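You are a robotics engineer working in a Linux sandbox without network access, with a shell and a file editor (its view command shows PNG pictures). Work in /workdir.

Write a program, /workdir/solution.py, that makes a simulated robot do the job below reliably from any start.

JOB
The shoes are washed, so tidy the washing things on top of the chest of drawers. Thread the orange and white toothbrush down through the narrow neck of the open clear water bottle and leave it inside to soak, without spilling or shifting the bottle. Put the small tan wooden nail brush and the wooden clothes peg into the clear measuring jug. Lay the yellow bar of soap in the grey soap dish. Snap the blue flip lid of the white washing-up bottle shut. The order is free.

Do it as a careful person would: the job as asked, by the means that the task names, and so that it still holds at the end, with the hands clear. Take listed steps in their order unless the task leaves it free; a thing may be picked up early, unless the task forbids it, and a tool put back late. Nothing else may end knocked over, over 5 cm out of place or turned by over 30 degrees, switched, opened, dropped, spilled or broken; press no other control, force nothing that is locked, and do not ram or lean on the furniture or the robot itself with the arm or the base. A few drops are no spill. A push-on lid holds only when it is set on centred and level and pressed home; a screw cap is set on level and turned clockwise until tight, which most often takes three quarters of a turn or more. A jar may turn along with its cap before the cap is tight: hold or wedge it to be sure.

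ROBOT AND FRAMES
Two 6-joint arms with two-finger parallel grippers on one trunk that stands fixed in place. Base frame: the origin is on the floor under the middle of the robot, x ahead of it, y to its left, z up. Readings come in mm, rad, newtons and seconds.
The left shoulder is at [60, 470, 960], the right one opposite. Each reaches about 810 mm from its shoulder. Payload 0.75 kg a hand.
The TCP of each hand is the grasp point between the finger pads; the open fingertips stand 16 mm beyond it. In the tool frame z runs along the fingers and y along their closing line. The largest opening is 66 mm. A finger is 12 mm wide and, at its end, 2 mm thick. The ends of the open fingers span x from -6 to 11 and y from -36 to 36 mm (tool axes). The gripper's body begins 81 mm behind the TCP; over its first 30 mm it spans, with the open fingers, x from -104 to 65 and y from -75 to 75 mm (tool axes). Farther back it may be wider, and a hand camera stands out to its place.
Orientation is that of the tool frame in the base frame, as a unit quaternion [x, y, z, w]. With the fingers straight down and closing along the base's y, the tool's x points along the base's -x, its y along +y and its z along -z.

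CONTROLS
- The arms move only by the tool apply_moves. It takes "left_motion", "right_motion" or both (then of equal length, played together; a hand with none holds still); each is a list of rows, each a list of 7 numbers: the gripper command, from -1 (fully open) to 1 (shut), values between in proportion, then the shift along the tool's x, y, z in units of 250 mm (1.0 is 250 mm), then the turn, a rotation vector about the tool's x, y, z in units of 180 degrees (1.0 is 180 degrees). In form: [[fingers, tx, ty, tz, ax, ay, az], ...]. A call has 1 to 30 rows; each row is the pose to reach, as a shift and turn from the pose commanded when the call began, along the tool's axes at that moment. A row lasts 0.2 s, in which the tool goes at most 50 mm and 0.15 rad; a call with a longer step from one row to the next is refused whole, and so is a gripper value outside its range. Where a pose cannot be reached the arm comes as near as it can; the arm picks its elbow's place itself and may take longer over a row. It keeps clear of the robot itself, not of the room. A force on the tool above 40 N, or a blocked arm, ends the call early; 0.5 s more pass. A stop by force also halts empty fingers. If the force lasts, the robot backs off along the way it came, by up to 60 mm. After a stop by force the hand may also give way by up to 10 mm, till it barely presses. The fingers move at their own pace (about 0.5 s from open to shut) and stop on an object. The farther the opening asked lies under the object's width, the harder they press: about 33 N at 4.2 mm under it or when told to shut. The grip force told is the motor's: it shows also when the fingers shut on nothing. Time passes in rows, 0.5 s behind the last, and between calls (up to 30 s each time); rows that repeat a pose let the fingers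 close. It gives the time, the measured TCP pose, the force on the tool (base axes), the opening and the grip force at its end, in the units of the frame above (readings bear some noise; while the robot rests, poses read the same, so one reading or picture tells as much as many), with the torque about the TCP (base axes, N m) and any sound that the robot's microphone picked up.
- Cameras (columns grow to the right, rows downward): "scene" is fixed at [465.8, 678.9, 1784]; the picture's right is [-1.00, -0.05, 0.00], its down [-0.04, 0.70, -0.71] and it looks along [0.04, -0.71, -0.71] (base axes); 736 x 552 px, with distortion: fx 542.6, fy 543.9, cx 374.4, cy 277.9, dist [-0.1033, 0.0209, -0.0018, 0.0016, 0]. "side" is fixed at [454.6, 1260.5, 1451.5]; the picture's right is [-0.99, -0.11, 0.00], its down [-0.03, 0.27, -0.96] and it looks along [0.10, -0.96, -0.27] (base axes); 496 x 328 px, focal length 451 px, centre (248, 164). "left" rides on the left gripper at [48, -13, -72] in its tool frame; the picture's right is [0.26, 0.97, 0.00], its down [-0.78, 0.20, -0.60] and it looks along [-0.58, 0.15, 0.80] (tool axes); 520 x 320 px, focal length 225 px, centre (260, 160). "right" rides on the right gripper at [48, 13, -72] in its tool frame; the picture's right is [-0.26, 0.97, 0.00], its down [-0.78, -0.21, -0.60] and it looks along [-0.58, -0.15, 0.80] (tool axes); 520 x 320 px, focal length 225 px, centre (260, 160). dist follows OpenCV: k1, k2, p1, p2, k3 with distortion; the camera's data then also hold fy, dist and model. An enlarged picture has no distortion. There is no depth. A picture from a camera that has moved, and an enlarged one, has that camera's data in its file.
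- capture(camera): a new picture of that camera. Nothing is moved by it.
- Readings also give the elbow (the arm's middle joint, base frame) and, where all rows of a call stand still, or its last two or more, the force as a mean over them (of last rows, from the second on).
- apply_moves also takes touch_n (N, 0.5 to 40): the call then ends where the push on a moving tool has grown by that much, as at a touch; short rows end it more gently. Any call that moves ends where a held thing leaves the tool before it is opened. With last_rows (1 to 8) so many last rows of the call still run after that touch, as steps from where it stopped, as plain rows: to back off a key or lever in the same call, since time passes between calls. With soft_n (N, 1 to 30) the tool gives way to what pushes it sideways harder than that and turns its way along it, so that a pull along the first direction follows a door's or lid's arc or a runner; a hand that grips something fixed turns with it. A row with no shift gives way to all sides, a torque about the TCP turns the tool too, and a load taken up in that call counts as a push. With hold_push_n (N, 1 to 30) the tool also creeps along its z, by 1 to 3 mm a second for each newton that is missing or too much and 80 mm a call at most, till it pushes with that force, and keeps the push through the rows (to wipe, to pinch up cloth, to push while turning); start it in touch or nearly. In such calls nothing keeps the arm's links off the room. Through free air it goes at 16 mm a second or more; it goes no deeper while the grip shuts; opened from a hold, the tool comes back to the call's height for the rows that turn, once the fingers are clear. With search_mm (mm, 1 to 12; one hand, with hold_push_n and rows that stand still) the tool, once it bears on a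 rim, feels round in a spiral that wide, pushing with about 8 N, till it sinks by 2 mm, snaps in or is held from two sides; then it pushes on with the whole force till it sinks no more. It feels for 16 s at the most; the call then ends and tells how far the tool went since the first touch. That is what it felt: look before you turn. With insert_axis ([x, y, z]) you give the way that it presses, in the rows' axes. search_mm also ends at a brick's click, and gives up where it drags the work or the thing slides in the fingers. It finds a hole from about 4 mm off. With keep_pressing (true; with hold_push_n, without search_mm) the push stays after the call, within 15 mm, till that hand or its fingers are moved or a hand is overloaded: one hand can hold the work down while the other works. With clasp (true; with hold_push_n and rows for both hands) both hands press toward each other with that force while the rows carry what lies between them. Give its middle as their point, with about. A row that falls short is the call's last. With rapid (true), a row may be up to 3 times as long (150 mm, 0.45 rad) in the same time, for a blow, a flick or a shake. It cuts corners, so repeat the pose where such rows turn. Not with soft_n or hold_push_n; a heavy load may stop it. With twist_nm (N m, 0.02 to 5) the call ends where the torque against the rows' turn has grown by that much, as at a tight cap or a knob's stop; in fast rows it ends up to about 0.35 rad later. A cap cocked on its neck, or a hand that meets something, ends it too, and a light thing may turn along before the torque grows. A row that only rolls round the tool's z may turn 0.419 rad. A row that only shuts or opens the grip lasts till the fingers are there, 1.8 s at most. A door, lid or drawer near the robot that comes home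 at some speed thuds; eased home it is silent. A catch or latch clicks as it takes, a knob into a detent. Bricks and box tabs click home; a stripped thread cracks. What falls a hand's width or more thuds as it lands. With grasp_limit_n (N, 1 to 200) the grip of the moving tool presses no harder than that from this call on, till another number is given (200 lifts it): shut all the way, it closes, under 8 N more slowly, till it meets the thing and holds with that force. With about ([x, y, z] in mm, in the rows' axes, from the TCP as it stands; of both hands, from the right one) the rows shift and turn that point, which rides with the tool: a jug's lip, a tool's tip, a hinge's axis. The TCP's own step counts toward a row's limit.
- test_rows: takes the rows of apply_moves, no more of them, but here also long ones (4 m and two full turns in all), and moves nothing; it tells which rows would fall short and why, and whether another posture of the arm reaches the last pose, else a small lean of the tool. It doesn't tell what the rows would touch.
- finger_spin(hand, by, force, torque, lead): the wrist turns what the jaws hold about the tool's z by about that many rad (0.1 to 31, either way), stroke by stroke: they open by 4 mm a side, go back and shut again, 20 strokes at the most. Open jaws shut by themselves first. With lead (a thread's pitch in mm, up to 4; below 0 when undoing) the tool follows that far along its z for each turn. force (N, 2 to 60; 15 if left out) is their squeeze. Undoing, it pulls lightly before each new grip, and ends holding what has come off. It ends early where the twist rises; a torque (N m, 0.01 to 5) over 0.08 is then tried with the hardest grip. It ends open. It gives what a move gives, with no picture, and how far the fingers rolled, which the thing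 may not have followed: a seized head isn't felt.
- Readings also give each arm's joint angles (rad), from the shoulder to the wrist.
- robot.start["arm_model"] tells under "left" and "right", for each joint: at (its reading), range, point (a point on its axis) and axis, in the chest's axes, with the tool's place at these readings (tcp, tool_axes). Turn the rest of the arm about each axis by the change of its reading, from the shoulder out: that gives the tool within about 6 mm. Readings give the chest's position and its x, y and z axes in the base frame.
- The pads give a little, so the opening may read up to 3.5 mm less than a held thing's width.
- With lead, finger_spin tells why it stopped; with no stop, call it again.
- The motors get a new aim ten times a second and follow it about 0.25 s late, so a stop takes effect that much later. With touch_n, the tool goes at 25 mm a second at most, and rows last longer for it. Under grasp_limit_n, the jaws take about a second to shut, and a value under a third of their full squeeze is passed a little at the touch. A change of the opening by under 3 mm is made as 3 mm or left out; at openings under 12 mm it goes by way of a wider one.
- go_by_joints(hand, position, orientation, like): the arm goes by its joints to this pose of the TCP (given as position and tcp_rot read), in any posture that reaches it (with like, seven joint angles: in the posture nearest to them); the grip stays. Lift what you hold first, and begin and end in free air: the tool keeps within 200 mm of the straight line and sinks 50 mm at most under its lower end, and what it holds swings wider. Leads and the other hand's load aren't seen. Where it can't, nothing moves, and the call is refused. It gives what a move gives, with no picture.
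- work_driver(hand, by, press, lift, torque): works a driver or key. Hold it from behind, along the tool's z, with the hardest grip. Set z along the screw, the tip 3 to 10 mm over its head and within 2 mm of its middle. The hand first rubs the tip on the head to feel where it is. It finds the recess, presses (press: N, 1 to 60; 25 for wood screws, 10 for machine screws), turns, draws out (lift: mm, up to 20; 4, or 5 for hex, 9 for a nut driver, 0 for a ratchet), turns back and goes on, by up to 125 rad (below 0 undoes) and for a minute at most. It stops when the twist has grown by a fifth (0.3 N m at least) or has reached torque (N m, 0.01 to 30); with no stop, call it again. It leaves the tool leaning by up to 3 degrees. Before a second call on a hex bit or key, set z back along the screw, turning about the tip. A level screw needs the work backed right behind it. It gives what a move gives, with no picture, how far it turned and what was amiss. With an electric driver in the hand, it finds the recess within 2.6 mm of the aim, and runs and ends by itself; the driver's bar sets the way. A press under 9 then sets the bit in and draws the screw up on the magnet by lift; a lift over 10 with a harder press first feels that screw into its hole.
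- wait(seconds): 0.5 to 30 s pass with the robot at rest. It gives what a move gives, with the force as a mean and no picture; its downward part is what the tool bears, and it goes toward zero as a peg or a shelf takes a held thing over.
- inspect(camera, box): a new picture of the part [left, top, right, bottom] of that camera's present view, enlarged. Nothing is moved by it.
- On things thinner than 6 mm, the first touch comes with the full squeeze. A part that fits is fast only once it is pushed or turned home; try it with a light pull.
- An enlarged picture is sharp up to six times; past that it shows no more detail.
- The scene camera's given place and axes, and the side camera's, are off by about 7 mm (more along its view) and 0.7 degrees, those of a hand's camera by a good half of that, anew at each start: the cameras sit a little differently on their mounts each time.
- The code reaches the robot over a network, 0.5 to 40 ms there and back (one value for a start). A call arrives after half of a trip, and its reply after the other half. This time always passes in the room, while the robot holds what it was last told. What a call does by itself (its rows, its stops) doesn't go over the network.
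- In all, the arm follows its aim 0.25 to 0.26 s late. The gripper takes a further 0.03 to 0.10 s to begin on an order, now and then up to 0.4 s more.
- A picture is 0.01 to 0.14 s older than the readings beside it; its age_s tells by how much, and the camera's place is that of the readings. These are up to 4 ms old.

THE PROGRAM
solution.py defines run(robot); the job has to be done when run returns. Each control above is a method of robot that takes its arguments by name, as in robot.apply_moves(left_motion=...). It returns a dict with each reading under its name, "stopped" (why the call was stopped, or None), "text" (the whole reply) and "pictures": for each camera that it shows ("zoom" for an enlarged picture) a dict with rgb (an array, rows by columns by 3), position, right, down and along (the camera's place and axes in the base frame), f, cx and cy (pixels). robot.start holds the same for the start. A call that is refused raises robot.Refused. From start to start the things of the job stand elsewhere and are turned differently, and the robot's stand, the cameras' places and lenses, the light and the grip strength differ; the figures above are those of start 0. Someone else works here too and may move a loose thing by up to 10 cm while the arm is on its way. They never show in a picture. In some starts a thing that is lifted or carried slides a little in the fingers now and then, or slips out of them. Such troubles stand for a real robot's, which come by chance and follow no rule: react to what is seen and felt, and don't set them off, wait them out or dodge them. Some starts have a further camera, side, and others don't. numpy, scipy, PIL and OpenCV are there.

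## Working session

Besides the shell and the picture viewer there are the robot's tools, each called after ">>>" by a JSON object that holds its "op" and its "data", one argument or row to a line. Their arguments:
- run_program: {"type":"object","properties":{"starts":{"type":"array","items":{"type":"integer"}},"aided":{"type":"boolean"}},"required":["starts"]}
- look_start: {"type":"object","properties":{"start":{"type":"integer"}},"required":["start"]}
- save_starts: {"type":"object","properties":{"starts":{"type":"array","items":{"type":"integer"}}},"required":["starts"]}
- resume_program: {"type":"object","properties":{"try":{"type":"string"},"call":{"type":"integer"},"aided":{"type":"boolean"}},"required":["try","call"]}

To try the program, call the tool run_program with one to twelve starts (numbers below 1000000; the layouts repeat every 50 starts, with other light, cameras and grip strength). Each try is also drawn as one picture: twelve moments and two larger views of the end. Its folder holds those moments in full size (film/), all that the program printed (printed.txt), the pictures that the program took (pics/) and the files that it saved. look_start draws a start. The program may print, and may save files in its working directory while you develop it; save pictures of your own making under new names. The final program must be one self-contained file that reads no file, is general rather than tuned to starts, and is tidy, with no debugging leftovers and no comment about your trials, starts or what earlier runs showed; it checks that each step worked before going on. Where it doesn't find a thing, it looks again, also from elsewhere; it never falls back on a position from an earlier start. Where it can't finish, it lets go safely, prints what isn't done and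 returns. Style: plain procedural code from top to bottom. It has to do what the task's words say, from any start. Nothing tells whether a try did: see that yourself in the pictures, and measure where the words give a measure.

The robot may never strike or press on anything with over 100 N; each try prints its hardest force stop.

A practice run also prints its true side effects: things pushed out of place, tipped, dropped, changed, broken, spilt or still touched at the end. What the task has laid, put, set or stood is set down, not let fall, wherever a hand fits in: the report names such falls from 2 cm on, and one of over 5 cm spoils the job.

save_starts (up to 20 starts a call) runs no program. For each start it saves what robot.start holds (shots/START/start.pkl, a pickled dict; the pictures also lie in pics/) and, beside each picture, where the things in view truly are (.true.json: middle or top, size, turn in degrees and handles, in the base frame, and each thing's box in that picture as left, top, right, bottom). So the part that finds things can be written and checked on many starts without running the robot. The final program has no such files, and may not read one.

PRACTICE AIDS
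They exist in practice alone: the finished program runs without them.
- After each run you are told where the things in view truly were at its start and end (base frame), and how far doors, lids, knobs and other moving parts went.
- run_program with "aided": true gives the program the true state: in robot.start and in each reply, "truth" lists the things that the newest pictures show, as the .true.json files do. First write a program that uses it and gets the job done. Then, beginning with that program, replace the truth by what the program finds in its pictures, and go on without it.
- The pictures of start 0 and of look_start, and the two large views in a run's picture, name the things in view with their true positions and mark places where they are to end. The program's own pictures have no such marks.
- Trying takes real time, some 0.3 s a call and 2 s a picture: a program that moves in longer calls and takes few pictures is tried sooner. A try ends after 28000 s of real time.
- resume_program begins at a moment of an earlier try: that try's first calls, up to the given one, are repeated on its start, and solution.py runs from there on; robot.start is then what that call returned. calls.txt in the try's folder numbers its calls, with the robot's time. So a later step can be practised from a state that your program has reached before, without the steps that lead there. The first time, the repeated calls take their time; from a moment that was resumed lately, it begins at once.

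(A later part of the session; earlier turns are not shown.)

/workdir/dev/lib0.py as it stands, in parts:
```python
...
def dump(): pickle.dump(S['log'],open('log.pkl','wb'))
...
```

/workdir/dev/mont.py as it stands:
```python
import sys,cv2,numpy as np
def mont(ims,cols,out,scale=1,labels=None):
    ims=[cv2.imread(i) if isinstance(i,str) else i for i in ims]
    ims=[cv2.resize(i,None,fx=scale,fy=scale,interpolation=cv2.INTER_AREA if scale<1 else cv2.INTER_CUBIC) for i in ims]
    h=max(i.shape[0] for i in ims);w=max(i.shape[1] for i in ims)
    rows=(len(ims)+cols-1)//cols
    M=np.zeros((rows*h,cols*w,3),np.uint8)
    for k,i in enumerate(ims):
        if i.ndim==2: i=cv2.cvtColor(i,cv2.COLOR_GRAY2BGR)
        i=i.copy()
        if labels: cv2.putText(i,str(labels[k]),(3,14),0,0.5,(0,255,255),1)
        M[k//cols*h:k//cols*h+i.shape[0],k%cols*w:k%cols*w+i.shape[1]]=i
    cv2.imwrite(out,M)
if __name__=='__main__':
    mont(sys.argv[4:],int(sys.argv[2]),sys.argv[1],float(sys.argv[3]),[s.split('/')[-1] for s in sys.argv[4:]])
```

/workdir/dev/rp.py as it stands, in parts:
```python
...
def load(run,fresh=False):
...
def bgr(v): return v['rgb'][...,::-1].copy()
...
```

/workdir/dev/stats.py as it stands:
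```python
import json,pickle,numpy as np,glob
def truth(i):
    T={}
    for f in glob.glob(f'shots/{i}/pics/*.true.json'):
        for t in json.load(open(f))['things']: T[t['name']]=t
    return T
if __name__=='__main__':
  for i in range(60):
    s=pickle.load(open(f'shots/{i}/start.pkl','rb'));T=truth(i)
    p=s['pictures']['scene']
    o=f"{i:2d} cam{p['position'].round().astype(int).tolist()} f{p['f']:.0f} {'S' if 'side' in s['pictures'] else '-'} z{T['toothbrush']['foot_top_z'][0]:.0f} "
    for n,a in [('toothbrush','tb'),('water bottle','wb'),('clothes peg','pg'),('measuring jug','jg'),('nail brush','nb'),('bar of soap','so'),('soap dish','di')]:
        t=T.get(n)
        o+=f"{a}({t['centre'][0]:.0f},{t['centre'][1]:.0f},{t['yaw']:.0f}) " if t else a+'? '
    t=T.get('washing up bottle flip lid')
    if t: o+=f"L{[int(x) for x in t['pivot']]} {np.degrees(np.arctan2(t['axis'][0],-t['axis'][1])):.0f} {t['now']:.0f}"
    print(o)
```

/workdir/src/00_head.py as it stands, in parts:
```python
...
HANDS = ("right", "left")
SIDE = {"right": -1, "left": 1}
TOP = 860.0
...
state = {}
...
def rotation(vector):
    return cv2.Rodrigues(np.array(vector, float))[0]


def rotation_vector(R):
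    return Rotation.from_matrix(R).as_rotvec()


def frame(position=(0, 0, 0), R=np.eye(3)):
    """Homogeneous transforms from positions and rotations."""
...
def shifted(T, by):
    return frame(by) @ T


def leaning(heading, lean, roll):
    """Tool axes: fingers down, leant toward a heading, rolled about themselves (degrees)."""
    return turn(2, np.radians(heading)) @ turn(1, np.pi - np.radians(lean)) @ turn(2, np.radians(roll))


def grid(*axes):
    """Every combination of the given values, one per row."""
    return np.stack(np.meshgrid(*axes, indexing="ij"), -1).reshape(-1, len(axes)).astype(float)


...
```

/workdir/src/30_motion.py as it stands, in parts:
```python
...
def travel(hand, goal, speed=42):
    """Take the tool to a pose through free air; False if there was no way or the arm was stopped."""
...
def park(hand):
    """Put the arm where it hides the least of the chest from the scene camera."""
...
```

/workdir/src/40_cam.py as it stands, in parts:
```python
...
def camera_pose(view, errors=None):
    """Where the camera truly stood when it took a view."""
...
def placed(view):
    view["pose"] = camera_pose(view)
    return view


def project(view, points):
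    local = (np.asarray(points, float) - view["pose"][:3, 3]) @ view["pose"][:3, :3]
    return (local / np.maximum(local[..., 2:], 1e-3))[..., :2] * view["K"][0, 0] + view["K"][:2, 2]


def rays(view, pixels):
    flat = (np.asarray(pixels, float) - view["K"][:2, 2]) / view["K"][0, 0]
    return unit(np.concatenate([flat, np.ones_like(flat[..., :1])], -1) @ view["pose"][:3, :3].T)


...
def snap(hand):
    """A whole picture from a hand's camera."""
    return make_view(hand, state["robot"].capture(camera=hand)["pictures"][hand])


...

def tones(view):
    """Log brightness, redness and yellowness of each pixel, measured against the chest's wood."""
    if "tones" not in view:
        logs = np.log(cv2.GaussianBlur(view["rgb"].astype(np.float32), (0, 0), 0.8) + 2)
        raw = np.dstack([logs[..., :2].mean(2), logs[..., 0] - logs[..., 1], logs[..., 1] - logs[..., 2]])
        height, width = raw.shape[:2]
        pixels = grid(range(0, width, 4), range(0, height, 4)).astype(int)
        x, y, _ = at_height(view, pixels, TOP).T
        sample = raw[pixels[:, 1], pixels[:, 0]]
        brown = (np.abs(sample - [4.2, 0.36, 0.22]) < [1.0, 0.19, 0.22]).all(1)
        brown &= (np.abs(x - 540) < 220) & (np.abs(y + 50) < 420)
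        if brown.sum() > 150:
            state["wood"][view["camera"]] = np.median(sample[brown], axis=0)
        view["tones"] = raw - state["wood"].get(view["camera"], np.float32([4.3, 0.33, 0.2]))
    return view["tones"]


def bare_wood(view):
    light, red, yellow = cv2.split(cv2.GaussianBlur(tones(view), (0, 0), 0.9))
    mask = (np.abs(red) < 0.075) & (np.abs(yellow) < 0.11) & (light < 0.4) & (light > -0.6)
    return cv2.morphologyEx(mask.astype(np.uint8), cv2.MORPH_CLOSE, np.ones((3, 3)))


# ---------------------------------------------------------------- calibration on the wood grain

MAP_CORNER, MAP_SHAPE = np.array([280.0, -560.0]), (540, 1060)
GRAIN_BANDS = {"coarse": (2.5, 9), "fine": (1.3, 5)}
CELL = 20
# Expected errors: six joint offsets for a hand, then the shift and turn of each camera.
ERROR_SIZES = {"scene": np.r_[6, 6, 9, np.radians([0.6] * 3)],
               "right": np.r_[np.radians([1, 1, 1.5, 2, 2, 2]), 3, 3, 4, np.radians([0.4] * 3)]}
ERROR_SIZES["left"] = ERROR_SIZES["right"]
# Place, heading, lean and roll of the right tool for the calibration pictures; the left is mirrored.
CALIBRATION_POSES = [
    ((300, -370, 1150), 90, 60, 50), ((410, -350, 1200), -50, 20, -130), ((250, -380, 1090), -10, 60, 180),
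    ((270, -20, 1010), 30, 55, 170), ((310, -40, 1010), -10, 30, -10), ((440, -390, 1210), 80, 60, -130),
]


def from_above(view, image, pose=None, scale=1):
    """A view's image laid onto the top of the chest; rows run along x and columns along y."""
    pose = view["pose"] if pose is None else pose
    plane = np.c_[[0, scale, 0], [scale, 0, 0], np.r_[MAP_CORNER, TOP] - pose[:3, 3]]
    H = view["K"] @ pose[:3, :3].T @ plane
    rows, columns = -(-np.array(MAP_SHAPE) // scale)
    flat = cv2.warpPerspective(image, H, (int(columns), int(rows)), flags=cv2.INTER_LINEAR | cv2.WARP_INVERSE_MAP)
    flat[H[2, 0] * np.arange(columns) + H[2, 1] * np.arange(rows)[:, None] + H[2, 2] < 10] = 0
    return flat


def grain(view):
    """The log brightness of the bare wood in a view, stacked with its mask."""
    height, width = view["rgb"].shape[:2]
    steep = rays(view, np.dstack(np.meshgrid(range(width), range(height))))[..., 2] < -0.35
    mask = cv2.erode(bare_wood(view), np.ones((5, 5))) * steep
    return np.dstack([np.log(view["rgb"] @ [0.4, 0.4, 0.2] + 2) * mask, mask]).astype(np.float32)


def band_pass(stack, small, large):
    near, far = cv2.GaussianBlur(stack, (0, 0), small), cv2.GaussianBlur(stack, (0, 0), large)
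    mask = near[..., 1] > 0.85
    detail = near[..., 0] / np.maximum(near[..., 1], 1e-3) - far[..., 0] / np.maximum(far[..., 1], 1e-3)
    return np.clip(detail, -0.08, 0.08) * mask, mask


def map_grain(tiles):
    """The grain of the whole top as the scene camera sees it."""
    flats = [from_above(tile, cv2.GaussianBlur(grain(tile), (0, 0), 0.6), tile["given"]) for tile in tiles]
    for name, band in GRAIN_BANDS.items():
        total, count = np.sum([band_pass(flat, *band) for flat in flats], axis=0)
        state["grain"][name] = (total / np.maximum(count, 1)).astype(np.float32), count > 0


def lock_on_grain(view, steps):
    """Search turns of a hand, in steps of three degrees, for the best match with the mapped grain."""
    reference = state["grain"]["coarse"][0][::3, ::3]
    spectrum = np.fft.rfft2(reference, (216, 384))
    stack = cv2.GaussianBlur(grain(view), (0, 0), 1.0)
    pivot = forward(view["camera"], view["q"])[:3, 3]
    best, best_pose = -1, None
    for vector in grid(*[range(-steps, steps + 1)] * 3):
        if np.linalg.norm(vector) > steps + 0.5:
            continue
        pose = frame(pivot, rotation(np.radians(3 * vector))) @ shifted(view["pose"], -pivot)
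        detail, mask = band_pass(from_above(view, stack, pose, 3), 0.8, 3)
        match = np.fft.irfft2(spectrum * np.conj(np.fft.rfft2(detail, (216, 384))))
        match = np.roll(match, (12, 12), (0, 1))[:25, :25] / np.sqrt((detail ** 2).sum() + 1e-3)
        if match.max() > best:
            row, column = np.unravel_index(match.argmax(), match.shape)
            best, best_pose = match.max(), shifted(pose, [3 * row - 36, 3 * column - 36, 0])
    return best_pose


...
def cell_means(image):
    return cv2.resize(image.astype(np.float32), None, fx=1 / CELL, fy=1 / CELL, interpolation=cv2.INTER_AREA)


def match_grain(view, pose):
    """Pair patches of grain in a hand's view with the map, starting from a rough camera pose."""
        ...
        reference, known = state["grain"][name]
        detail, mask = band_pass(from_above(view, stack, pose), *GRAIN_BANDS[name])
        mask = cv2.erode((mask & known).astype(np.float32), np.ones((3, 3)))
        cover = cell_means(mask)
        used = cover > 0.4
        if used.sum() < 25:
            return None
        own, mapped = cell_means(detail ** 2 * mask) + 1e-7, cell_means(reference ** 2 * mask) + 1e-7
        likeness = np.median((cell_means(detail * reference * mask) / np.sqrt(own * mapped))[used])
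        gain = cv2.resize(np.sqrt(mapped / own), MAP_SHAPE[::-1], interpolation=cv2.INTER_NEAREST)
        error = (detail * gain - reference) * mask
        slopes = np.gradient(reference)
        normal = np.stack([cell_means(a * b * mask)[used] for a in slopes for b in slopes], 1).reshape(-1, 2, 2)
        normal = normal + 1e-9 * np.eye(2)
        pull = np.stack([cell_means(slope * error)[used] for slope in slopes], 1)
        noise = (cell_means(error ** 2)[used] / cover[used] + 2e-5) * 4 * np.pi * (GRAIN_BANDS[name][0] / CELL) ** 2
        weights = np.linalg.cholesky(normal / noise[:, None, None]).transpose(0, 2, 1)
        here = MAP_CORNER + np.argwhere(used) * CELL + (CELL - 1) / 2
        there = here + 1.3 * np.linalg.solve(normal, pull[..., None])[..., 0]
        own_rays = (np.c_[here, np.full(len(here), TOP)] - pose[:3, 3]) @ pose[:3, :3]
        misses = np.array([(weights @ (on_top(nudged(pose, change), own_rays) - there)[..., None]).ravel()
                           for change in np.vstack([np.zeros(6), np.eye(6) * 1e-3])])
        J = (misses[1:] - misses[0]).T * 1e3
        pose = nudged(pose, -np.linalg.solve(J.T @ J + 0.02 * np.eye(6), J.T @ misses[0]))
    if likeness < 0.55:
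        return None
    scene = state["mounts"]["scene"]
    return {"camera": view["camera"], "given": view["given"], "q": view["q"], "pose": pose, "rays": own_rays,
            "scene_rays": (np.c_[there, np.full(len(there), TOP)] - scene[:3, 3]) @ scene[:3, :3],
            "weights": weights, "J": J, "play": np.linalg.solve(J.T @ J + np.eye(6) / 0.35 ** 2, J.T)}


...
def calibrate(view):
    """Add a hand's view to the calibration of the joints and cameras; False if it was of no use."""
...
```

```bash
cd /workdir && python3 - <<'E'
s=open('src/40_cam.py').read()
a=s.index('def tones(view):');b=s.index('def bare_wood(view):')
s=s[:a]+'''def in_picture(view, pixels, margin=0):
    return ((pixels >= margin) & (pixels <= np.array(view["rgb"].shape[1::-1]) - 1 - margin)).all(-1)


def log_colours(rgb):
    logs = np.log(rgb.astype(np.float32) + 2)
    return np.stack([logs[..., :2].mean(-1), logs[..., 0] - logs[..., 1], logs[..., 1] - logs[..., 2]], -1)


def learn_wood(views):
    """Take the commonest colour on the middle of the chest as that of its wood, for one camera."""
    samples = []
    for view in views:
        pixels = project(view, grid(range(380, 700, 12), range(-300, 220, 12), [TOP]))
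        fingerless = (pixels[:, 1] < 85) | (np.abs(pixels[:, 0] - 260) < 60) | (view["camera"] not in HANDS)
        x, y = pixels[in_picture(view, pixels) & fingerless].astype(int).T
        samples.append(log_colours(cv2.blur(view["rgb"], (5, 5))[y, x]))
    samples = np.vstack(samples)
    alike = (np.abs(samples[::5, None] - samples) < [0.4, 0.04, 0.04]).all(2)
    state["wood"][views[0]["camera"]] = np.median(samples[alike[alike.sum(1).argmax()]], axis=0)


def tones(view):
    """Log brightness, redness and yellowness of each pixel, measured against the chest's wood."""
    if "tones" not in view:
        view["tones"] = log_colours(cv2.GaussianBlur(np.float32(view["rgb"]), (0, 0), 0.8)) - state["wood"][view["camera"]]
        wooden = (np.abs(view["tones"]) < [0.6, 0.05, 0.05]).all(2)
        if wooden.mean() > 0.03:
            view["tones"][..., 0] -= np.percentile(view["tones"][wooden, 0], 60)
    return view["tones"]


'''+s[b:]
a=s.index('def map_grain(tiles):');b=s.index('def lock_on_grain')
s=s[:a]+'''def find_top(wooden):
    """The corners of the chest's top, from the two edges that face away from the scene camera."""
    back = np.nonzero(wooden.mean(1) > 0.1)[0][-1]
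    across = np.nonzero(wooden[back - 380:back].mean(0) > 0.25)[0][[0, -1]] + MAP_CORNER[1]
    left = across[1] if state["mounts"]["scene"][1, 3] < across.mean() else across[0] + TOP_SIZE[1]
    far = np.array([back + MAP_CORNER[0], left])
    return np.array([far - TOP_SIZE, far])


def map_grain(tiles):
    """The grain of the whole top as the scene camera sees it."""
    learn_wood(tiles)
    flats = np.array([from_above(tile, cv2.GaussianBlur(grain(tile), (0, 0), 0.6), tile["given"]) for tile in tiles])
    state["top"] = low, high = find_top(flats[..., 1].max(0))
    places = MAP_CORNER + np.moveaxis(np.indices(MAP_SHAPE), 0, -1)
    flats *= ((places > low + 12) & (places < high - 6)).all(2, keepdims=True)
    for name, band in GRAIN_BANDS.items():
        total, count = np.sum([band_pass(flat, *band) for flat in flats], axis=0)
        state["grain"][name] = (total / np.maximum(count, 1)).astype(np.float32), count > 0


'''+s[b:]
s=s.replace('''GRAIN_BANDS =''','''TOP_SIZE = np.array([410.0, 695.0])
GRAIN_BANDS =''')
s=s.replace('''        likeness = np.median((cell_means(detail * reference * mask) / np.sqrt(own * mapped))[used])
''','''        likeness = (cell_means(detail * reference * mask) / np.sqrt(own * mapped))[used]
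''')
s=s.replace('''        weights = np.linalg.cholesky(normal / noise[:, None, None]).transpose(0, 2, 1)
''','''        noise /= np.clip(likeness / max(np.median(likeness), 0.1), 0.05, 1) ** 2
        weights = np.linalg.cholesky(normal / noise[:, None, None]).transpose(0, 2, 1)
''')
s=s.replace("if likeness < 0.55:","if np.median(likeness) < 0.55:")
s=s.replace('''"weights": weights, "J": J,''','''"weights": weights, "J": J, "like": likeness, "miss": misses[0],''')
open('src/40_cam.py','w').write(s)
E
cat > dev/cal.py <<'E'
from rp import *
for run in sys.argv[1:]:
    V=load(run,True)
    tiles=[v for v in V if 'scene_tiles' in v['by'] and v['n']<16];map_grain(tiles);ims=[];print(state['top'].ravel())
    for h in HANDS: learn_wood([v for v in V if 'calibrate_arm' in v['by'] and v['camera']==h])
    for v in V:
        if 'calibrate_arm' in v['by']:
            placed(v);known=sum(m['camera']==v['camera'] for m in state['matches'])
            p=lock_on_grain(v,3);m=match_grain(v,p)
            if m: print(v['camera'],len(m['rays']),np.percentile(m['like'],[10,50]).round(2).tolist(),m['miss'].std().round(2),np.degrees(rotation_vector(m['pose'][:3,:3]@v['given'][:3,:3].T)),(m['pose']-v['given'])[:3,3],end=' ')
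            print(calibrate(v),[round(m['misfit'],1) for m in state['matches']])
            im=bgr(v);im[grain(v)[...,1]>0,1]+=50;ims.append(im)
    print({k:np.r_[np.degrees(e[:-6]),e[-6:-3],np.degrees(e[-3:])] for k,e in state['errors'].items()})
    ims.append(cv2.resize(np.uint8(np.clip(128+1500*state['grain']['fine'][0],0,255)),(520,265),interpolation=cv2.INTER_AREA))
    mont(ims,4,'v/a.png',.8)
E
time python3 dev/cal.py 008_start35 | sed 's/\(\.[0-9][0-9]\)[0-9]*/\1/g'
```

```text
[ 341. -410.  751.  285.]
right 225 [0.2, 0.7] 1.13 [ 1.4  1.7 -0.5] [ 17.9 -18.4   8.3] True [0.1]
right 297 [0.64, 0.89] 0.89 [ 0.5 -0.5 -1.3] [10.4 -8.8  2.1] True [1.9, 1.5]
right 212 [0.63, 0.87] 0.75 [ 0.9  0.3 -1.2] [ 12.9 -13.5   0.2] True [2.5, 2.5, 1.8]
right 201 [0.79, 0.92] 0.8 [ 0.6  0.9 -1.4] [ 19.  -13.6  -1.8] True [3.3, 3.0, 2.1, 1.4]
right 193 [0.69, 0.92] 0.78 [-0.2 -0.1 -2.2] [16.2 -6.7 -2.7] False [3.3, 3.0, 2.1, 1.4]
right 191 [0.69, 0.88] 0.81 [1.2 1.1 0. ] [ 16.9 -13.6   5.6] True [0.9, 0.9, 1.0, 0.6]
left 166 [0.75, 0.93] 0.87 [ 4.8 -1.8 -2.8] [ 12.6 -17.9  -9.1] True [0.9, 0.9, 1.0, 0.6, 0.1]
left 244 [0.71, 0.91] 1.09 [ 4.7 -1.7 -2. ] [ 14.4 -17.    3. ] True [1.2, 0.8, 1.0, 0.7, 1.0, 1.1]
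left 127 [0.75, 0.91] 0.75 [ 3.9 -4.3 -3.2] [ 16.  -22.    3.5] True [1.5, 0.9, 1.6, 1.0, 1.0, 1.0, 0.9]
left 127 [0.83, 0.94] 0.79 [ 3.3 -5.7 -5.4] [  5.  -22.8  -2.8] True [1.6, 0.8, 1.6, 1.0, 1.0, 1.7, 0.9, 1.2]
left 227 [0.64, 0.9] 0.79 [ 3.7 -4.6 -4.4] [ 18.6 -10.   -5.2] False [1.6, 0.8, 1.6, 1.0, 1.0, 1.7, 0.9, 1.2]
left 152 [0.77, 0.91] 1.02 [ 5.1 -1.2 -2.5] [ 12.3 -25.4  -8.4] False [1.6, 0.8, 1.6, 1.0, 1.0, 1.7, 0.9, 1.2]
{'scene': array([-7.6,  0.8, -4.8, -0.1, -0.5,  0.3]), 'right': array([-0.4,  0.3, -0.5,  0.8,  0.6,  1.1,  0.9, -0.2, -0.3, -0.2, -0.4, -0.3]), 'left': array([-1.5,  0.2, -0.1,  5. ,  0.3,  3.1, -1. ,  0.9,  8. , -0.5,  0.1,  0.3])}
real	0m30.766s
user	0m30.788s
sys	0m0.437s
```

```bash
cd /workdir && python3 - <<'E'
s=open('src/40_cam.py').read()
a=s.index('# ---------------------------------------------------------------- calibration on the wood grain')
open('src/40_cam.py','w').write(s[:a])
open('src/45_cal.py','w').write('''# ---------------------------------------------------------------- calibration on the wood grain

TOP_SIZE = np.array([410, 695])
MAP_SHAPE, CELL = (400, 680), 20
GRAIN_BANDS = {"coarse": (2.5, 9), "fine": (1.3, 5)}
# Expected errors: six joint offsets for a hand, then the shift and turn of each camera.
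ERROR_SIZES = {"scene": np.r_[6, 6, 9, np.radians([0.6] * 3)],
               "right": np.r_[np.radians([1, 1, 1.5, 2, 2, 2]), 3, 3, 4, np.radians([0.4] * 3)]}
ERROR_SIZES["left"] = ERROR_SIZES["right"]
# Place, heading, lean and roll of the right tool for the calibration pictures; the left is mirrored.
CALIBRATION_POSES = [
    ((300, -370, 1150), 90, 60, 50), ((410, -350, 1200), -50, 20, -130), ((250, -380, 1090), -10, 60, 180),
    ((270, -20, 1010), 30, 55, 170), ((310, -40, 1010), -10, 30, -10), ((440, -390, 1210), 80, 60, -130),
]


def from_above(view, image, pose, corner, shape, scale=1):
    """A view's image laid onto a part of the chest's top; rows run along x and columns along y."""
    plane = np.c_[[0, scale, 0], [scale, 0, 0], np.r_[corner, TOP] - pose[:3, 3]]
    H = view["K"] @ pose[:3, :3].T @ plane
    rows, columns = -(-np.array(shape) // scale)
    flat = cv2.warpPerspective(image, H, (int(columns), int(rows)), flags=cv2.INTER_LINEAR | cv2.WARP_INVERSE_MAP)
    flat[H[2, 0] * np.arange(columns) + H[2, 1] * np.arange(rows)[:, None] + H[2, 2] < 10] = 0
    return flat


def grain(view):
    """The log brightness of the bare wood in a view, stacked with its mask."""
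    height, width = view["rgb"].shape[:2]
    steep = rays(view, np.dstack(np.meshgrid(range(width), range(height))))[..., 2] < -0.35
    mask = cv2.erode(bare_wood(view), np.ones((5, 5))) * steep
    return np.dstack([np.log(view["rgb"] @ [0.4, 0.4, 0.2] + 2) * mask, mask]).astype(np.float32)


def band_pass(stack, small, large):
    near, far = cv2.GaussianBlur(stack, (0, 0), small), cv2.GaussianBlur(stack, (0, 0), large)
    mask = near[..., 1] > 0.85
    detail = near[..., 0] / np.maximum(near[..., 1], 1e-3) - far[..., 0] / np.maximum(far[..., 1], 1e-3)
    return np.clip(detail, -0.08, 0.08) * mask, mask


def find_top(tiles):
    """The corners of the chest's top, from the two edges that face away from the scene camera."""
    corner = np.array([260, -600])
    wooden = np.max([from_above(tile, bare_wood(tile), tile["pose"], corner, (580, 1100)) for tile in tiles], axis=0)
    back = np.nonzero(wooden.mean(1) > 0.1)[0][-1]
    across = np.nonzero(wooden[max(back - 380, 0):back].mean(0) > 0.25)[0][[0, -1]] + corner[1]
    left = across[1] if tiles[0]["pose"][1, 3] < across.mean() else across[0] + TOP_SIZE[1]
    far = np.array([back + corner[0], left], float)
    return np.array([far - TOP_SIZE, far])


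def map_grain(tiles):
    """The grain of the whole top as the uncalibrated scene camera sees it."""
    corner = state["grain"]["corner"] = find_top(tiles)[0] + 7
    flats = [from_above(tile, cv2.GaussianBlur(grain(tile), (0, 0), 0.6), tile["given"], corner, MAP_SHAPE)
             for tile in tiles]
    for name, band in GRAIN_BANDS.items():
        total, count = np.sum([band_pass(flat, *band) for flat in flats], axis=0)
        state["grain"][name] = (total / np.maximum(count, 1)).astype(np.float32), count > 0


def grain_score(view, stack, spectrum, pose):
    """How well a view fits the mapped grain when slid along the top, and the pose so slid."""
    detail, _ = band_pass(from_above(view, stack, pose, state["grain"]["corner"], MAP_SHAPE, 3), 0.8, 3)
    match = np.fft.irfft2(spectrum * np.conj(np.fft.rfft2(detail, (150, 240))))
    match = np.roll(match, (13, 13), (0, 1))[:27, :27] / np.sqrt((detail ** 2).sum() + 1e-3)
    row, column = np.unravel_index(match.argmax(), match.shape)
    return match.max(), shifted(pose, [3 * row - 39, 3 * column - 39, 0])


def lock_on_grain(view, steps):
    """Search turns of a hand, first in steps of three degrees, for the best fit to the mapped grain."""
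    spectrum = np.fft.rfft2(state["grain"]["coarse"][0][::3, ::3], (150, 240))
    stack = cv2.GaussianBlur(grain(view), (0, 0), 1.0)
    wide = grid([0], *[range(-steps, steps + 1)] * 3)
    near = grid(*[(-1, 0, 1)] * 4)
    pose = view["pose"]
    for changes in (wide[np.linalg.norm(wide, axis=1) < steps + 0.5] * 10, near * 6, near * 3):
        pose = max((grain_score(view, stack, spectrum, nudged(pose, np.r_[0, 0, change])) for change in changes),
                   key=lambda found: found[0])[1]
    return pose


def on_top(pose, local_rays):
    ray = local_rays @ pose[:3, :3].T
    return pose[:2, 3] + ray[:, :2] * (TOP - pose[2, 3]) / ray[:, 2:]


def nudged(pose, change):
    """A pose shifted by change[:3] and turned by change[3:], given in mm at 200 mm."""
    return frame(pose[:3, 3] + change[:3], rotation(change[3:] / 200) @ pose[:3, :3])


def cell_means(image):
    return cv2.resize(image.astype(np.float32), None, fx=1 / CELL, fy=1 / CELL, interpolation=cv2.INTER_AREA)


def match_grain(view, pose):
    """Pair patches of grain in a hand's view with the map, starting from a rough camera pose."""
    stack, corner = grain(view), state["grain"]["corner"]
    for name in ["coarse"] * 7 + ["fine"] * 7:
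        reference, known = state["grain"][name]
        detail, mask = band_pass(from_above(view, stack, pose, corner, MAP_SHAPE), *GRAIN_BANDS[name])
        mask = cv2.erode((mask & known).astype(np.float32), np.ones((3, 3)))
        cover = cell_means(mask)
        used = cover > 0.4
        if used.sum() < 25:
            return None
        own, mapped = cell_means(detail ** 2 * mask) + 1e-7, cell_means(reference ** 2 * mask) + 1e-7
        likeness = (cell_means(detail * reference * mask) / np.sqrt(own * mapped))[used]
        gain = cv2.resize(np.sqrt(mapped / own), MAP_SHAPE[::-1], interpolation=cv2.INTER_NEAREST)
        error = (detail * gain - reference) * mask
        slopes = np.gradient(reference)
        normal = np.stack([cell_means(a * b * mask)[used] for a in slopes for b in slopes], 1).reshape(-1, 2, 2)
        normal = normal + 1e-9 * np.eye(2)
        pull = np.stack([cell_means(slope * error)[used] for slope in slopes], 1)
        noise = (cell_means(error ** 2)[used] / cover[used] + 2e-5) * 4 * np.pi * (GRAIN_BANDS[name][0] / CELL) ** 2
        noise /= np.clip(likeness / max(np.median(likeness), 0.1), 0.3, 1) ** 2
        weights = np.linalg.cholesky(normal / noise[:, None, None]).transpose(0, 2, 1)
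        here = corner + np.argwhere(used) * CELL + (CELL - 1) / 2
        there = here + 1.3 * np.linalg.solve(normal, pull[..., None])[..., 0]
        own_rays = (np.c_[here, np.full(len(here), TOP)] - pose[:3, 3]) @ pose[:3, :3]
        misses = np.array([(weights @ (on_top(nudged(pose, change), own_rays) - there)[..., None]).ravel()
                           for change in np.vstack([np.zeros(6), np.eye(6) * 1e-3])])
        J = (misses[1:] - misses[0]).T * 1e3
        pose = nudged(pose, -np.linalg.solve(J.T @ J + 0.02 * np.eye(6), J.T @ misses[0]))
    if np.percentile(likeness, 25) < 0.5:
        return None
    scene = state["mounts"]["scene"]
    return {"camera": view["camera"], "given": view["given"], "q": view["q"], "rays": own_rays,
            "scene_rays": (np.c_[there, np.full(len(there), TOP)] - scene[:3, 3]) @ scene[:3, :3],
            "pose": pose, "like": likeness, "miss": misses[0],  # DEV
            "weights": weights, "J": J, "play": np.linalg.solve(J.T @ J + np.eye(6) / 0.35 ** 2, J.T)}


def split_errors(scaled):
    ends = np.cumsum([len(sizes) for sizes in ERROR_SIZES.values()])
    return {camera: part * ERROR_SIZES[camera] for camera, part in zip(ERROR_SIZES, np.split(scaled, ends))}


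def calibration_misses(scaled):
    """How badly the paired patches disagree, given the errors; each view may have a little play."""
    errors = split_errors(scaled)
    scene = camera_pose({"camera": "scene", "given": state["mounts"]["scene"]}, errors)
    misses = [scaled]
    for match in state["matches"]:
        gap = on_top(camera_pose(match, errors), match["rays"]) - on_top(scene, match["scene_rays"])
        miss = (match["weights"] @ gap[..., None]).ravel()
        play = match["play"] @ miss
        match["misfit"] = np.linalg.norm(play)
        misses += [miss - match["J"] @ play, play / 0.35]
    return np.concatenate(misses)


def calibrate(view, steps=0):
    """Add a hand's view to the calibration of the joints and cameras, and drop views that don't fit."""
    match = match_grain(view, lock_on_grain(placed(view), steps))
    if match is None:
        return
    state["matches"].append(match)
    while True:
        guess = np.concatenate([state["errors"][camera] / sizes for camera, sizes in ERROR_SIZES.items()])
        state["errors"].update(split_errors(least_squares(calibration_misses, guess, method="lm", xtol=1e-3).x))
        worst = int(np.argmax([each["misfit"] for each in state["matches"]]))
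        if state["matches"][worst]["misfit"] < 3 or len(state["matches"]) == 1:
            placed(view)
            return
        del state["matches"][worst]


def calibrate_arm(hand):
    """Show a hand's camera the chest from several sides; gives the views."""
    mirror = -SIDE[hand]
    views = [snap(hand) for (x, y, z), heading, lean, roll in CALIBRATION_POSES
             if travel(hand, frame((x, mirror * y, z), leaning(mirror * heading, lean, mirror * roll)))]
    park(hand)
    learn_wood(views)
    for index, view in enumerate(views):
        calibrate(view, 3 if index < 2 else 2)
    return views


''')
E
cat > dev/cal.py <<'E'
from rp import *
def recal(run,show=True):
    V=load(run,True)
    tiles=[v for v in V if 'scene_tiles' in v['by'] and v['n']<16];learn_wood(tiles);map_grain(tiles);ims=[]
    for h in HANDS:
        W=[v for v in V if 'calibrate_arm' in v['by'] and v['camera']==h];learn_wood(W)
        for i,v in enumerate(W):
            n=len(state['matches']);calibrate(v,3 if i<2 else 2);m=state['matches'][-1]
            if show: print(v['camera'],len(state['matches'])-n,len(m['rays']),'%.2f %.2f %.2f'%(*np.percentile(m['like'],[25,50]),m['miss'].std()),np.array([m['misfit'] for m in state['matches']]))
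    if show: print({k:np.r_[np.degrees(e[:-6]),e[-6:-3],np.degrees(e[-3:])] for k,e in state['errors'].items()})
    for v in V: placed(v)
    return V
if __name__=='__main__':
  for run in sys.argv[1:]:
    V=recal(run)
    for v in V:
        if 'snap' in v['by'] and 'calibrate_arm' not in v['by']:
            p=placed(v)['pose'];n=len(state['matches']);calibrate(v);m=state['matches'][-1]
            print(len(state['matches'])-n,len(m['rays']),round(m['misfit'],1),(m['pose']-p)[:3,3],(v['pose']-p)[:3,3])
    pickle.dump((state['errors'],state['wood']),open('/tmp/err.pkl','wb'))
E
time python3 dev/cal.py 008_start35
```

```text
right 1 231 0.76 0.86 0.82 [0.]
right 1 297 0.80 0.88 0.89 [0.5 0.4]
right 1 214 0.78 0.86 0.75 [0.6 0.7 0.6]
right 1 203 0.87 0.92 0.80 [0.7 0.8 0.9 0.6]
right 1 193 0.85 0.91 0.85 [1.  0.9 1.  0.5 1. ]
right 1 202 0.80 0.88 0.86 [0.9 0.9 1.  1.  1.5 1.1]
left 1 173 0.88 0.93 0.92 [0.9 0.9 1.  1.  1.5 1.1 0.1]
left 1 235 0.84 0.91 1.09 [0.9 1.  1.  0.9 1.4 1.3 1.1 1.2]
left 1 125 0.83 0.90 0.78 [1.3 1.1 1.2 1.1 1.5 1.6 1.4 1.3 1.4]
left 1 140 0.90 0.94 0.83 [1.4 1.1 1.2 1.2 1.5 1.6 1.2 1.8 1.1 1.2]
left 1 232 0.79 0.90 0.81 [1.3 1.1 1.2 1.2 1.5 1.6 1.3 2.1 1.1 1.1 0.6]
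left 1 169 0.85 0.91 1.03 [1.4 1.2 1.3 1.3 1.6 1.6 1.2 2.1 1.1 1.6 1.1 2.3]
{'scene': array([-6.2,  0.9, -3.2, -0.2, -0.5,  0.3]), 'right': array([-0.3,  0.4, -0.5,  0.7,  0.6,  1.2,  1.7, -0.6,  0.2, -0.3, -0.4, -0.3]), 'left': array([-1.5,  0.2, -0.2,  4.7,  0.3,  3. , -0.5, -0.2,  7.4, -0.2,  0.2,  0.3])}
0 169 2.3 [113.  533.9 325.2] [0. 0. 0.]
1 57 1.1 [ 16.1 -11.1   0.9] [0.5 0.5 0.2]
0 57 1.1 [168.3  97.2   3.7] [0. 0. 0.]
1 147 1.2 [12.8 -7.3  1.9] [-0.2  0.   0.4]
0 147 1.2 [ 80.1  51.5 131.7] [0. 0. 0.]
0 147 1.2 [-107.7  278.1  133.3] [0. 0. 0.]
1 30 1.0 [ 14.5 -11.   -2.1] [-0.3  1.  -0.5]
1 74 0.7 [ 13.5 -13.3   0.6] [ 0.2 -0.1  0. ]
real	0m23.869s
user	0m23.676s
sys	0m0.513s
```

```bash
cd /workdir && P=runs/008_start35/pics; python3 dev/mont.py v/a.png 3 0.7 $P/053* $P/054* $P/055* $P/056* $P/058* $P/059*; python3 dev/mont.py v/b.png 3 1 $P/074* $P/083* $P/091* $P/101* $P/105* $P/110* $P/115* $P/119*
```

```text
Traceback (most recent call last):
  File "/workdir/dev/mont.py", line 15, in <module>
    mont(sys.argv[4:],int(sys.argv[2]),sys.argv[1],float(sys.argv[3]),[s.split('/')[-1] for s in sys.argv[4:]])
    ~~~~^^^^^^^^^^^^^^^^^^^^^^^^^^^^^^^^^^^^^^^^^^^^^^^^^^^^^^^^^^^^^^^^^^^^^^^^^^^^^^^^^^^^^^^^^^^^^^^^^^^^^^^
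  File "/workdir/dev/mont.py", line 4, in mont
    ims=[cv2.resize(i,None,fx=scale,fy=scale,interpolation=cv2.INTER_AREA if scale<1 else cv2.INTER_CUBIC) for i in ims]
         ~~~~~~~~~~^^^^^^^^^^^^^^^^^^^^^^^^^^^^^^^^^^^^^^^^^^^^^^^^^^^^^^^^^^^^^^^^^^^^^^^^^^^^^^^^^^^^^^^
cv2.error: OpenCV(4.12.0) /io/opencv/modules/imgproc/src/resize.cpp:4208: error: (-215:Assertion failed) !ssize.empty() in function 'resize'

Traceback (most recent call last):
  File "/workdir/dev/mont.py", line 15, in <module>
    mont(sys.argv[4:],int(sys.argv[2]),sys.argv[1],float(sys.argv[3]),[s.split('/')[-1] for s in sys.argv[4:]])
    ~~~~^^^^^^^^^^^^^^^^^^^^^^^^^^^^^^^^^^^^^^^^^^^^^^^^^^^^^^^^^^^^^^^^^^^^^^^^^^^^^^^^^^^^^^^^^^^^^^^^^^^^^^^
  File "/workdir/dev/mont.py", line 4, in mont
    ims=[cv2.resize(i,None,fx=scale,fy=scale,interpolation=cv2.INTER_AREA if scale<1 else cv2.INTER_CUBIC) for i in ims]
         ~~~~~~~~~~^^^^^^^^^^^^^^^^^^^^^^^^^^^^^^^^^^^^^^^^^^^^^^^^^^^^^^^^^^^^^^^^^^^^^^^^^^^^^^^^^^^^^^^
cv2.error: OpenCV(4.12.0) /io/opencv/modules/imgproc/src/resize.cpp:4208: error: (-215:Assertion failed) !ssize.empty() in function 'resize'
```

View /workdir/v/a.png

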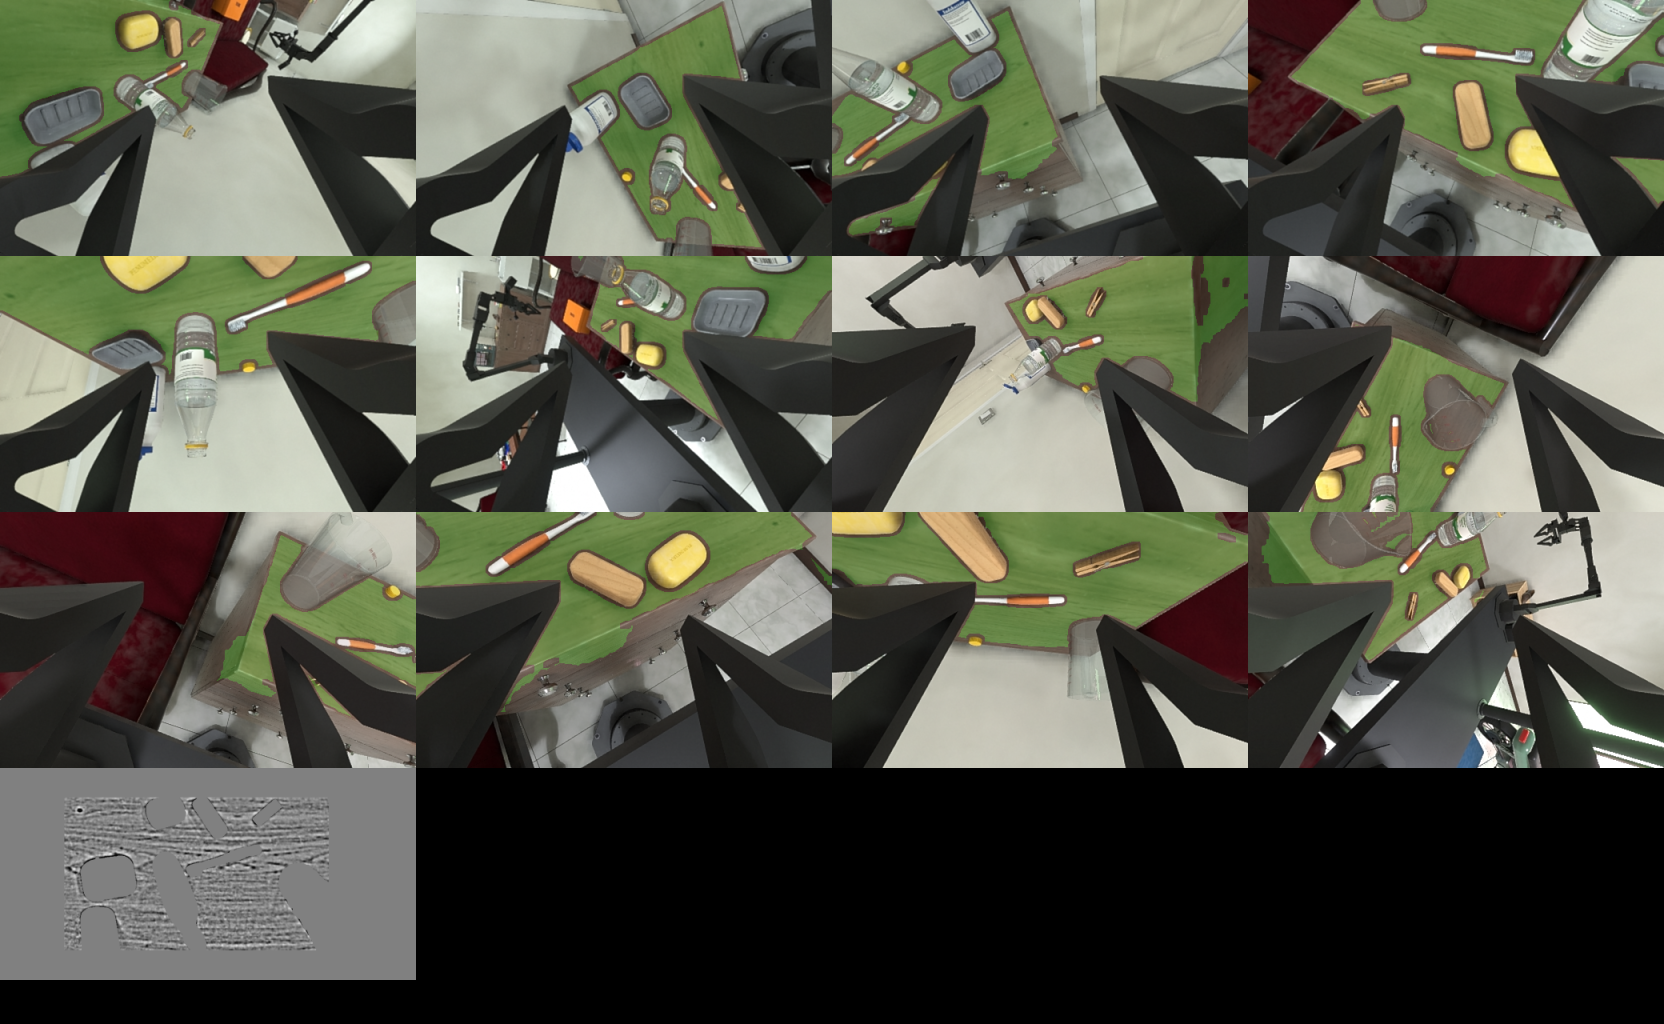

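View /workdir/v/b.png

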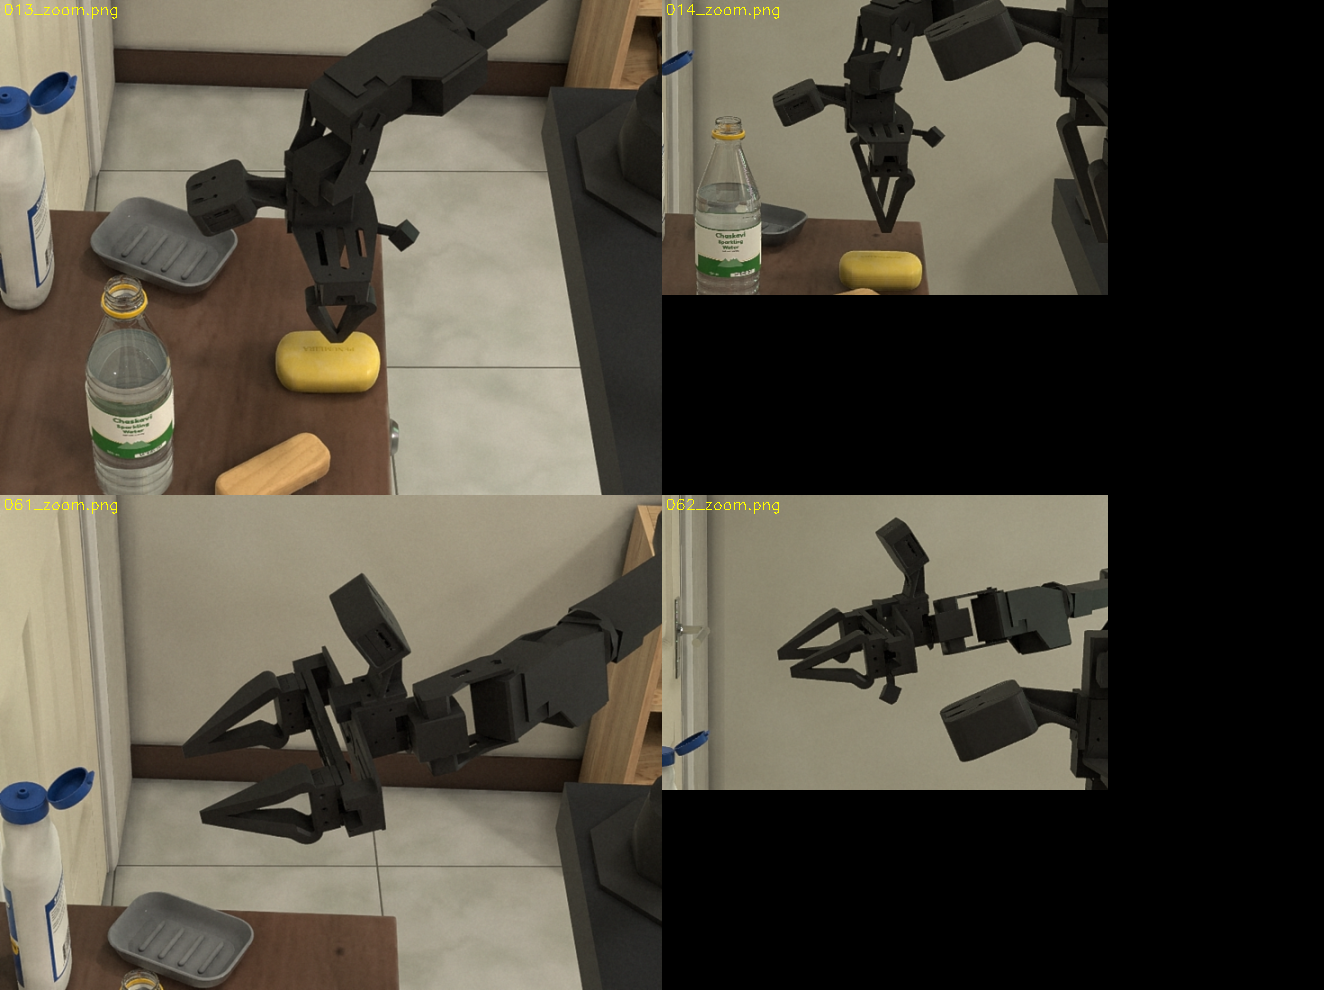

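```bash
cd /workdir && ls runs/008_start35/pics | tr '\n' ' '; ls runs/008_start35; cat > /tmp/t.py <<'E'
import sys;sys.path.insert(0,'/workdir/dev')
from rp import *
V={v['n']:v for v in load('008_start35')}
mont([bgr(V[n]) for n in (41,42,43,44,46,47)],3,'v/a.png',.7)
mont([bgr(V[n]) for n in (59,66,73,81,85,89,93,97)],3,'v/b.png',1,(59,66,73,81,85,89,93,97))
E
python3 /tmp/t.py
```

```text
000_left.json 000_left.png 000_right.json 000_right.png 000_scene.json 000_scene.png 000_side.json 000_side.png 006_zoom.json 006_zoom.png 007_zoom.json 007_zoom.png 008_zoom.json 008_zoom.png 009_zoom.json 009_zoom.png 010_zoom.json 010_zoom.png 011_zoom.json 011_zoom.png 014_right.json 014_right.png 017_right.json 017_right.png 019_right.json 019_right.png 022_right.json 022_right.png 026_right.json 026_right.png 030_right.json 030_right.png 034_left.json 034_left.png 037_left.json 037_left.png 039_left.json 039_left.png 042_left.json 042_left.png 046_left.json 046_left.png 050_left.json 050_left.png 053_zoom.json 053_zoom.png 054_zoom.json 054_zoom.png 055_zoom.json 055_zoom.png 056_zoom.json 056_zoom.png 057_zoom.json 057_zoom.png 058_zoom.json 058_zoom.png 059_zoom.json 059_zoom.png 060_zoom.json 060_zoom.png 062_zoom.json 062_zoom.png 065_zoom.json 065_zoom.png 067_zoom.json 067_zoom.png 074_zoom.json 074_zoom.png 075_right.json 075_right.png 083_zoom.json 083_zoom.png 084_left.json 084_left.png 091_zoom.json 091_zoom.png 092_left.json 092_left.png 101_zoom.json 101_zoom.png 102_right.json 102_right.png 105_zoom.json 105_zoom.png 106_right.json 106_right.png 110_zoom.json 110_zoom.png 111_right.json 111_right.png 115_zoom.json 115_zoom.png 116_left.json 116_left.png 119_zoom.json 119_zoom.png 120_left.json 120_left.png calls.txt
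dev.pkl
film
film.png
pics
printed.txt
solution.py
```

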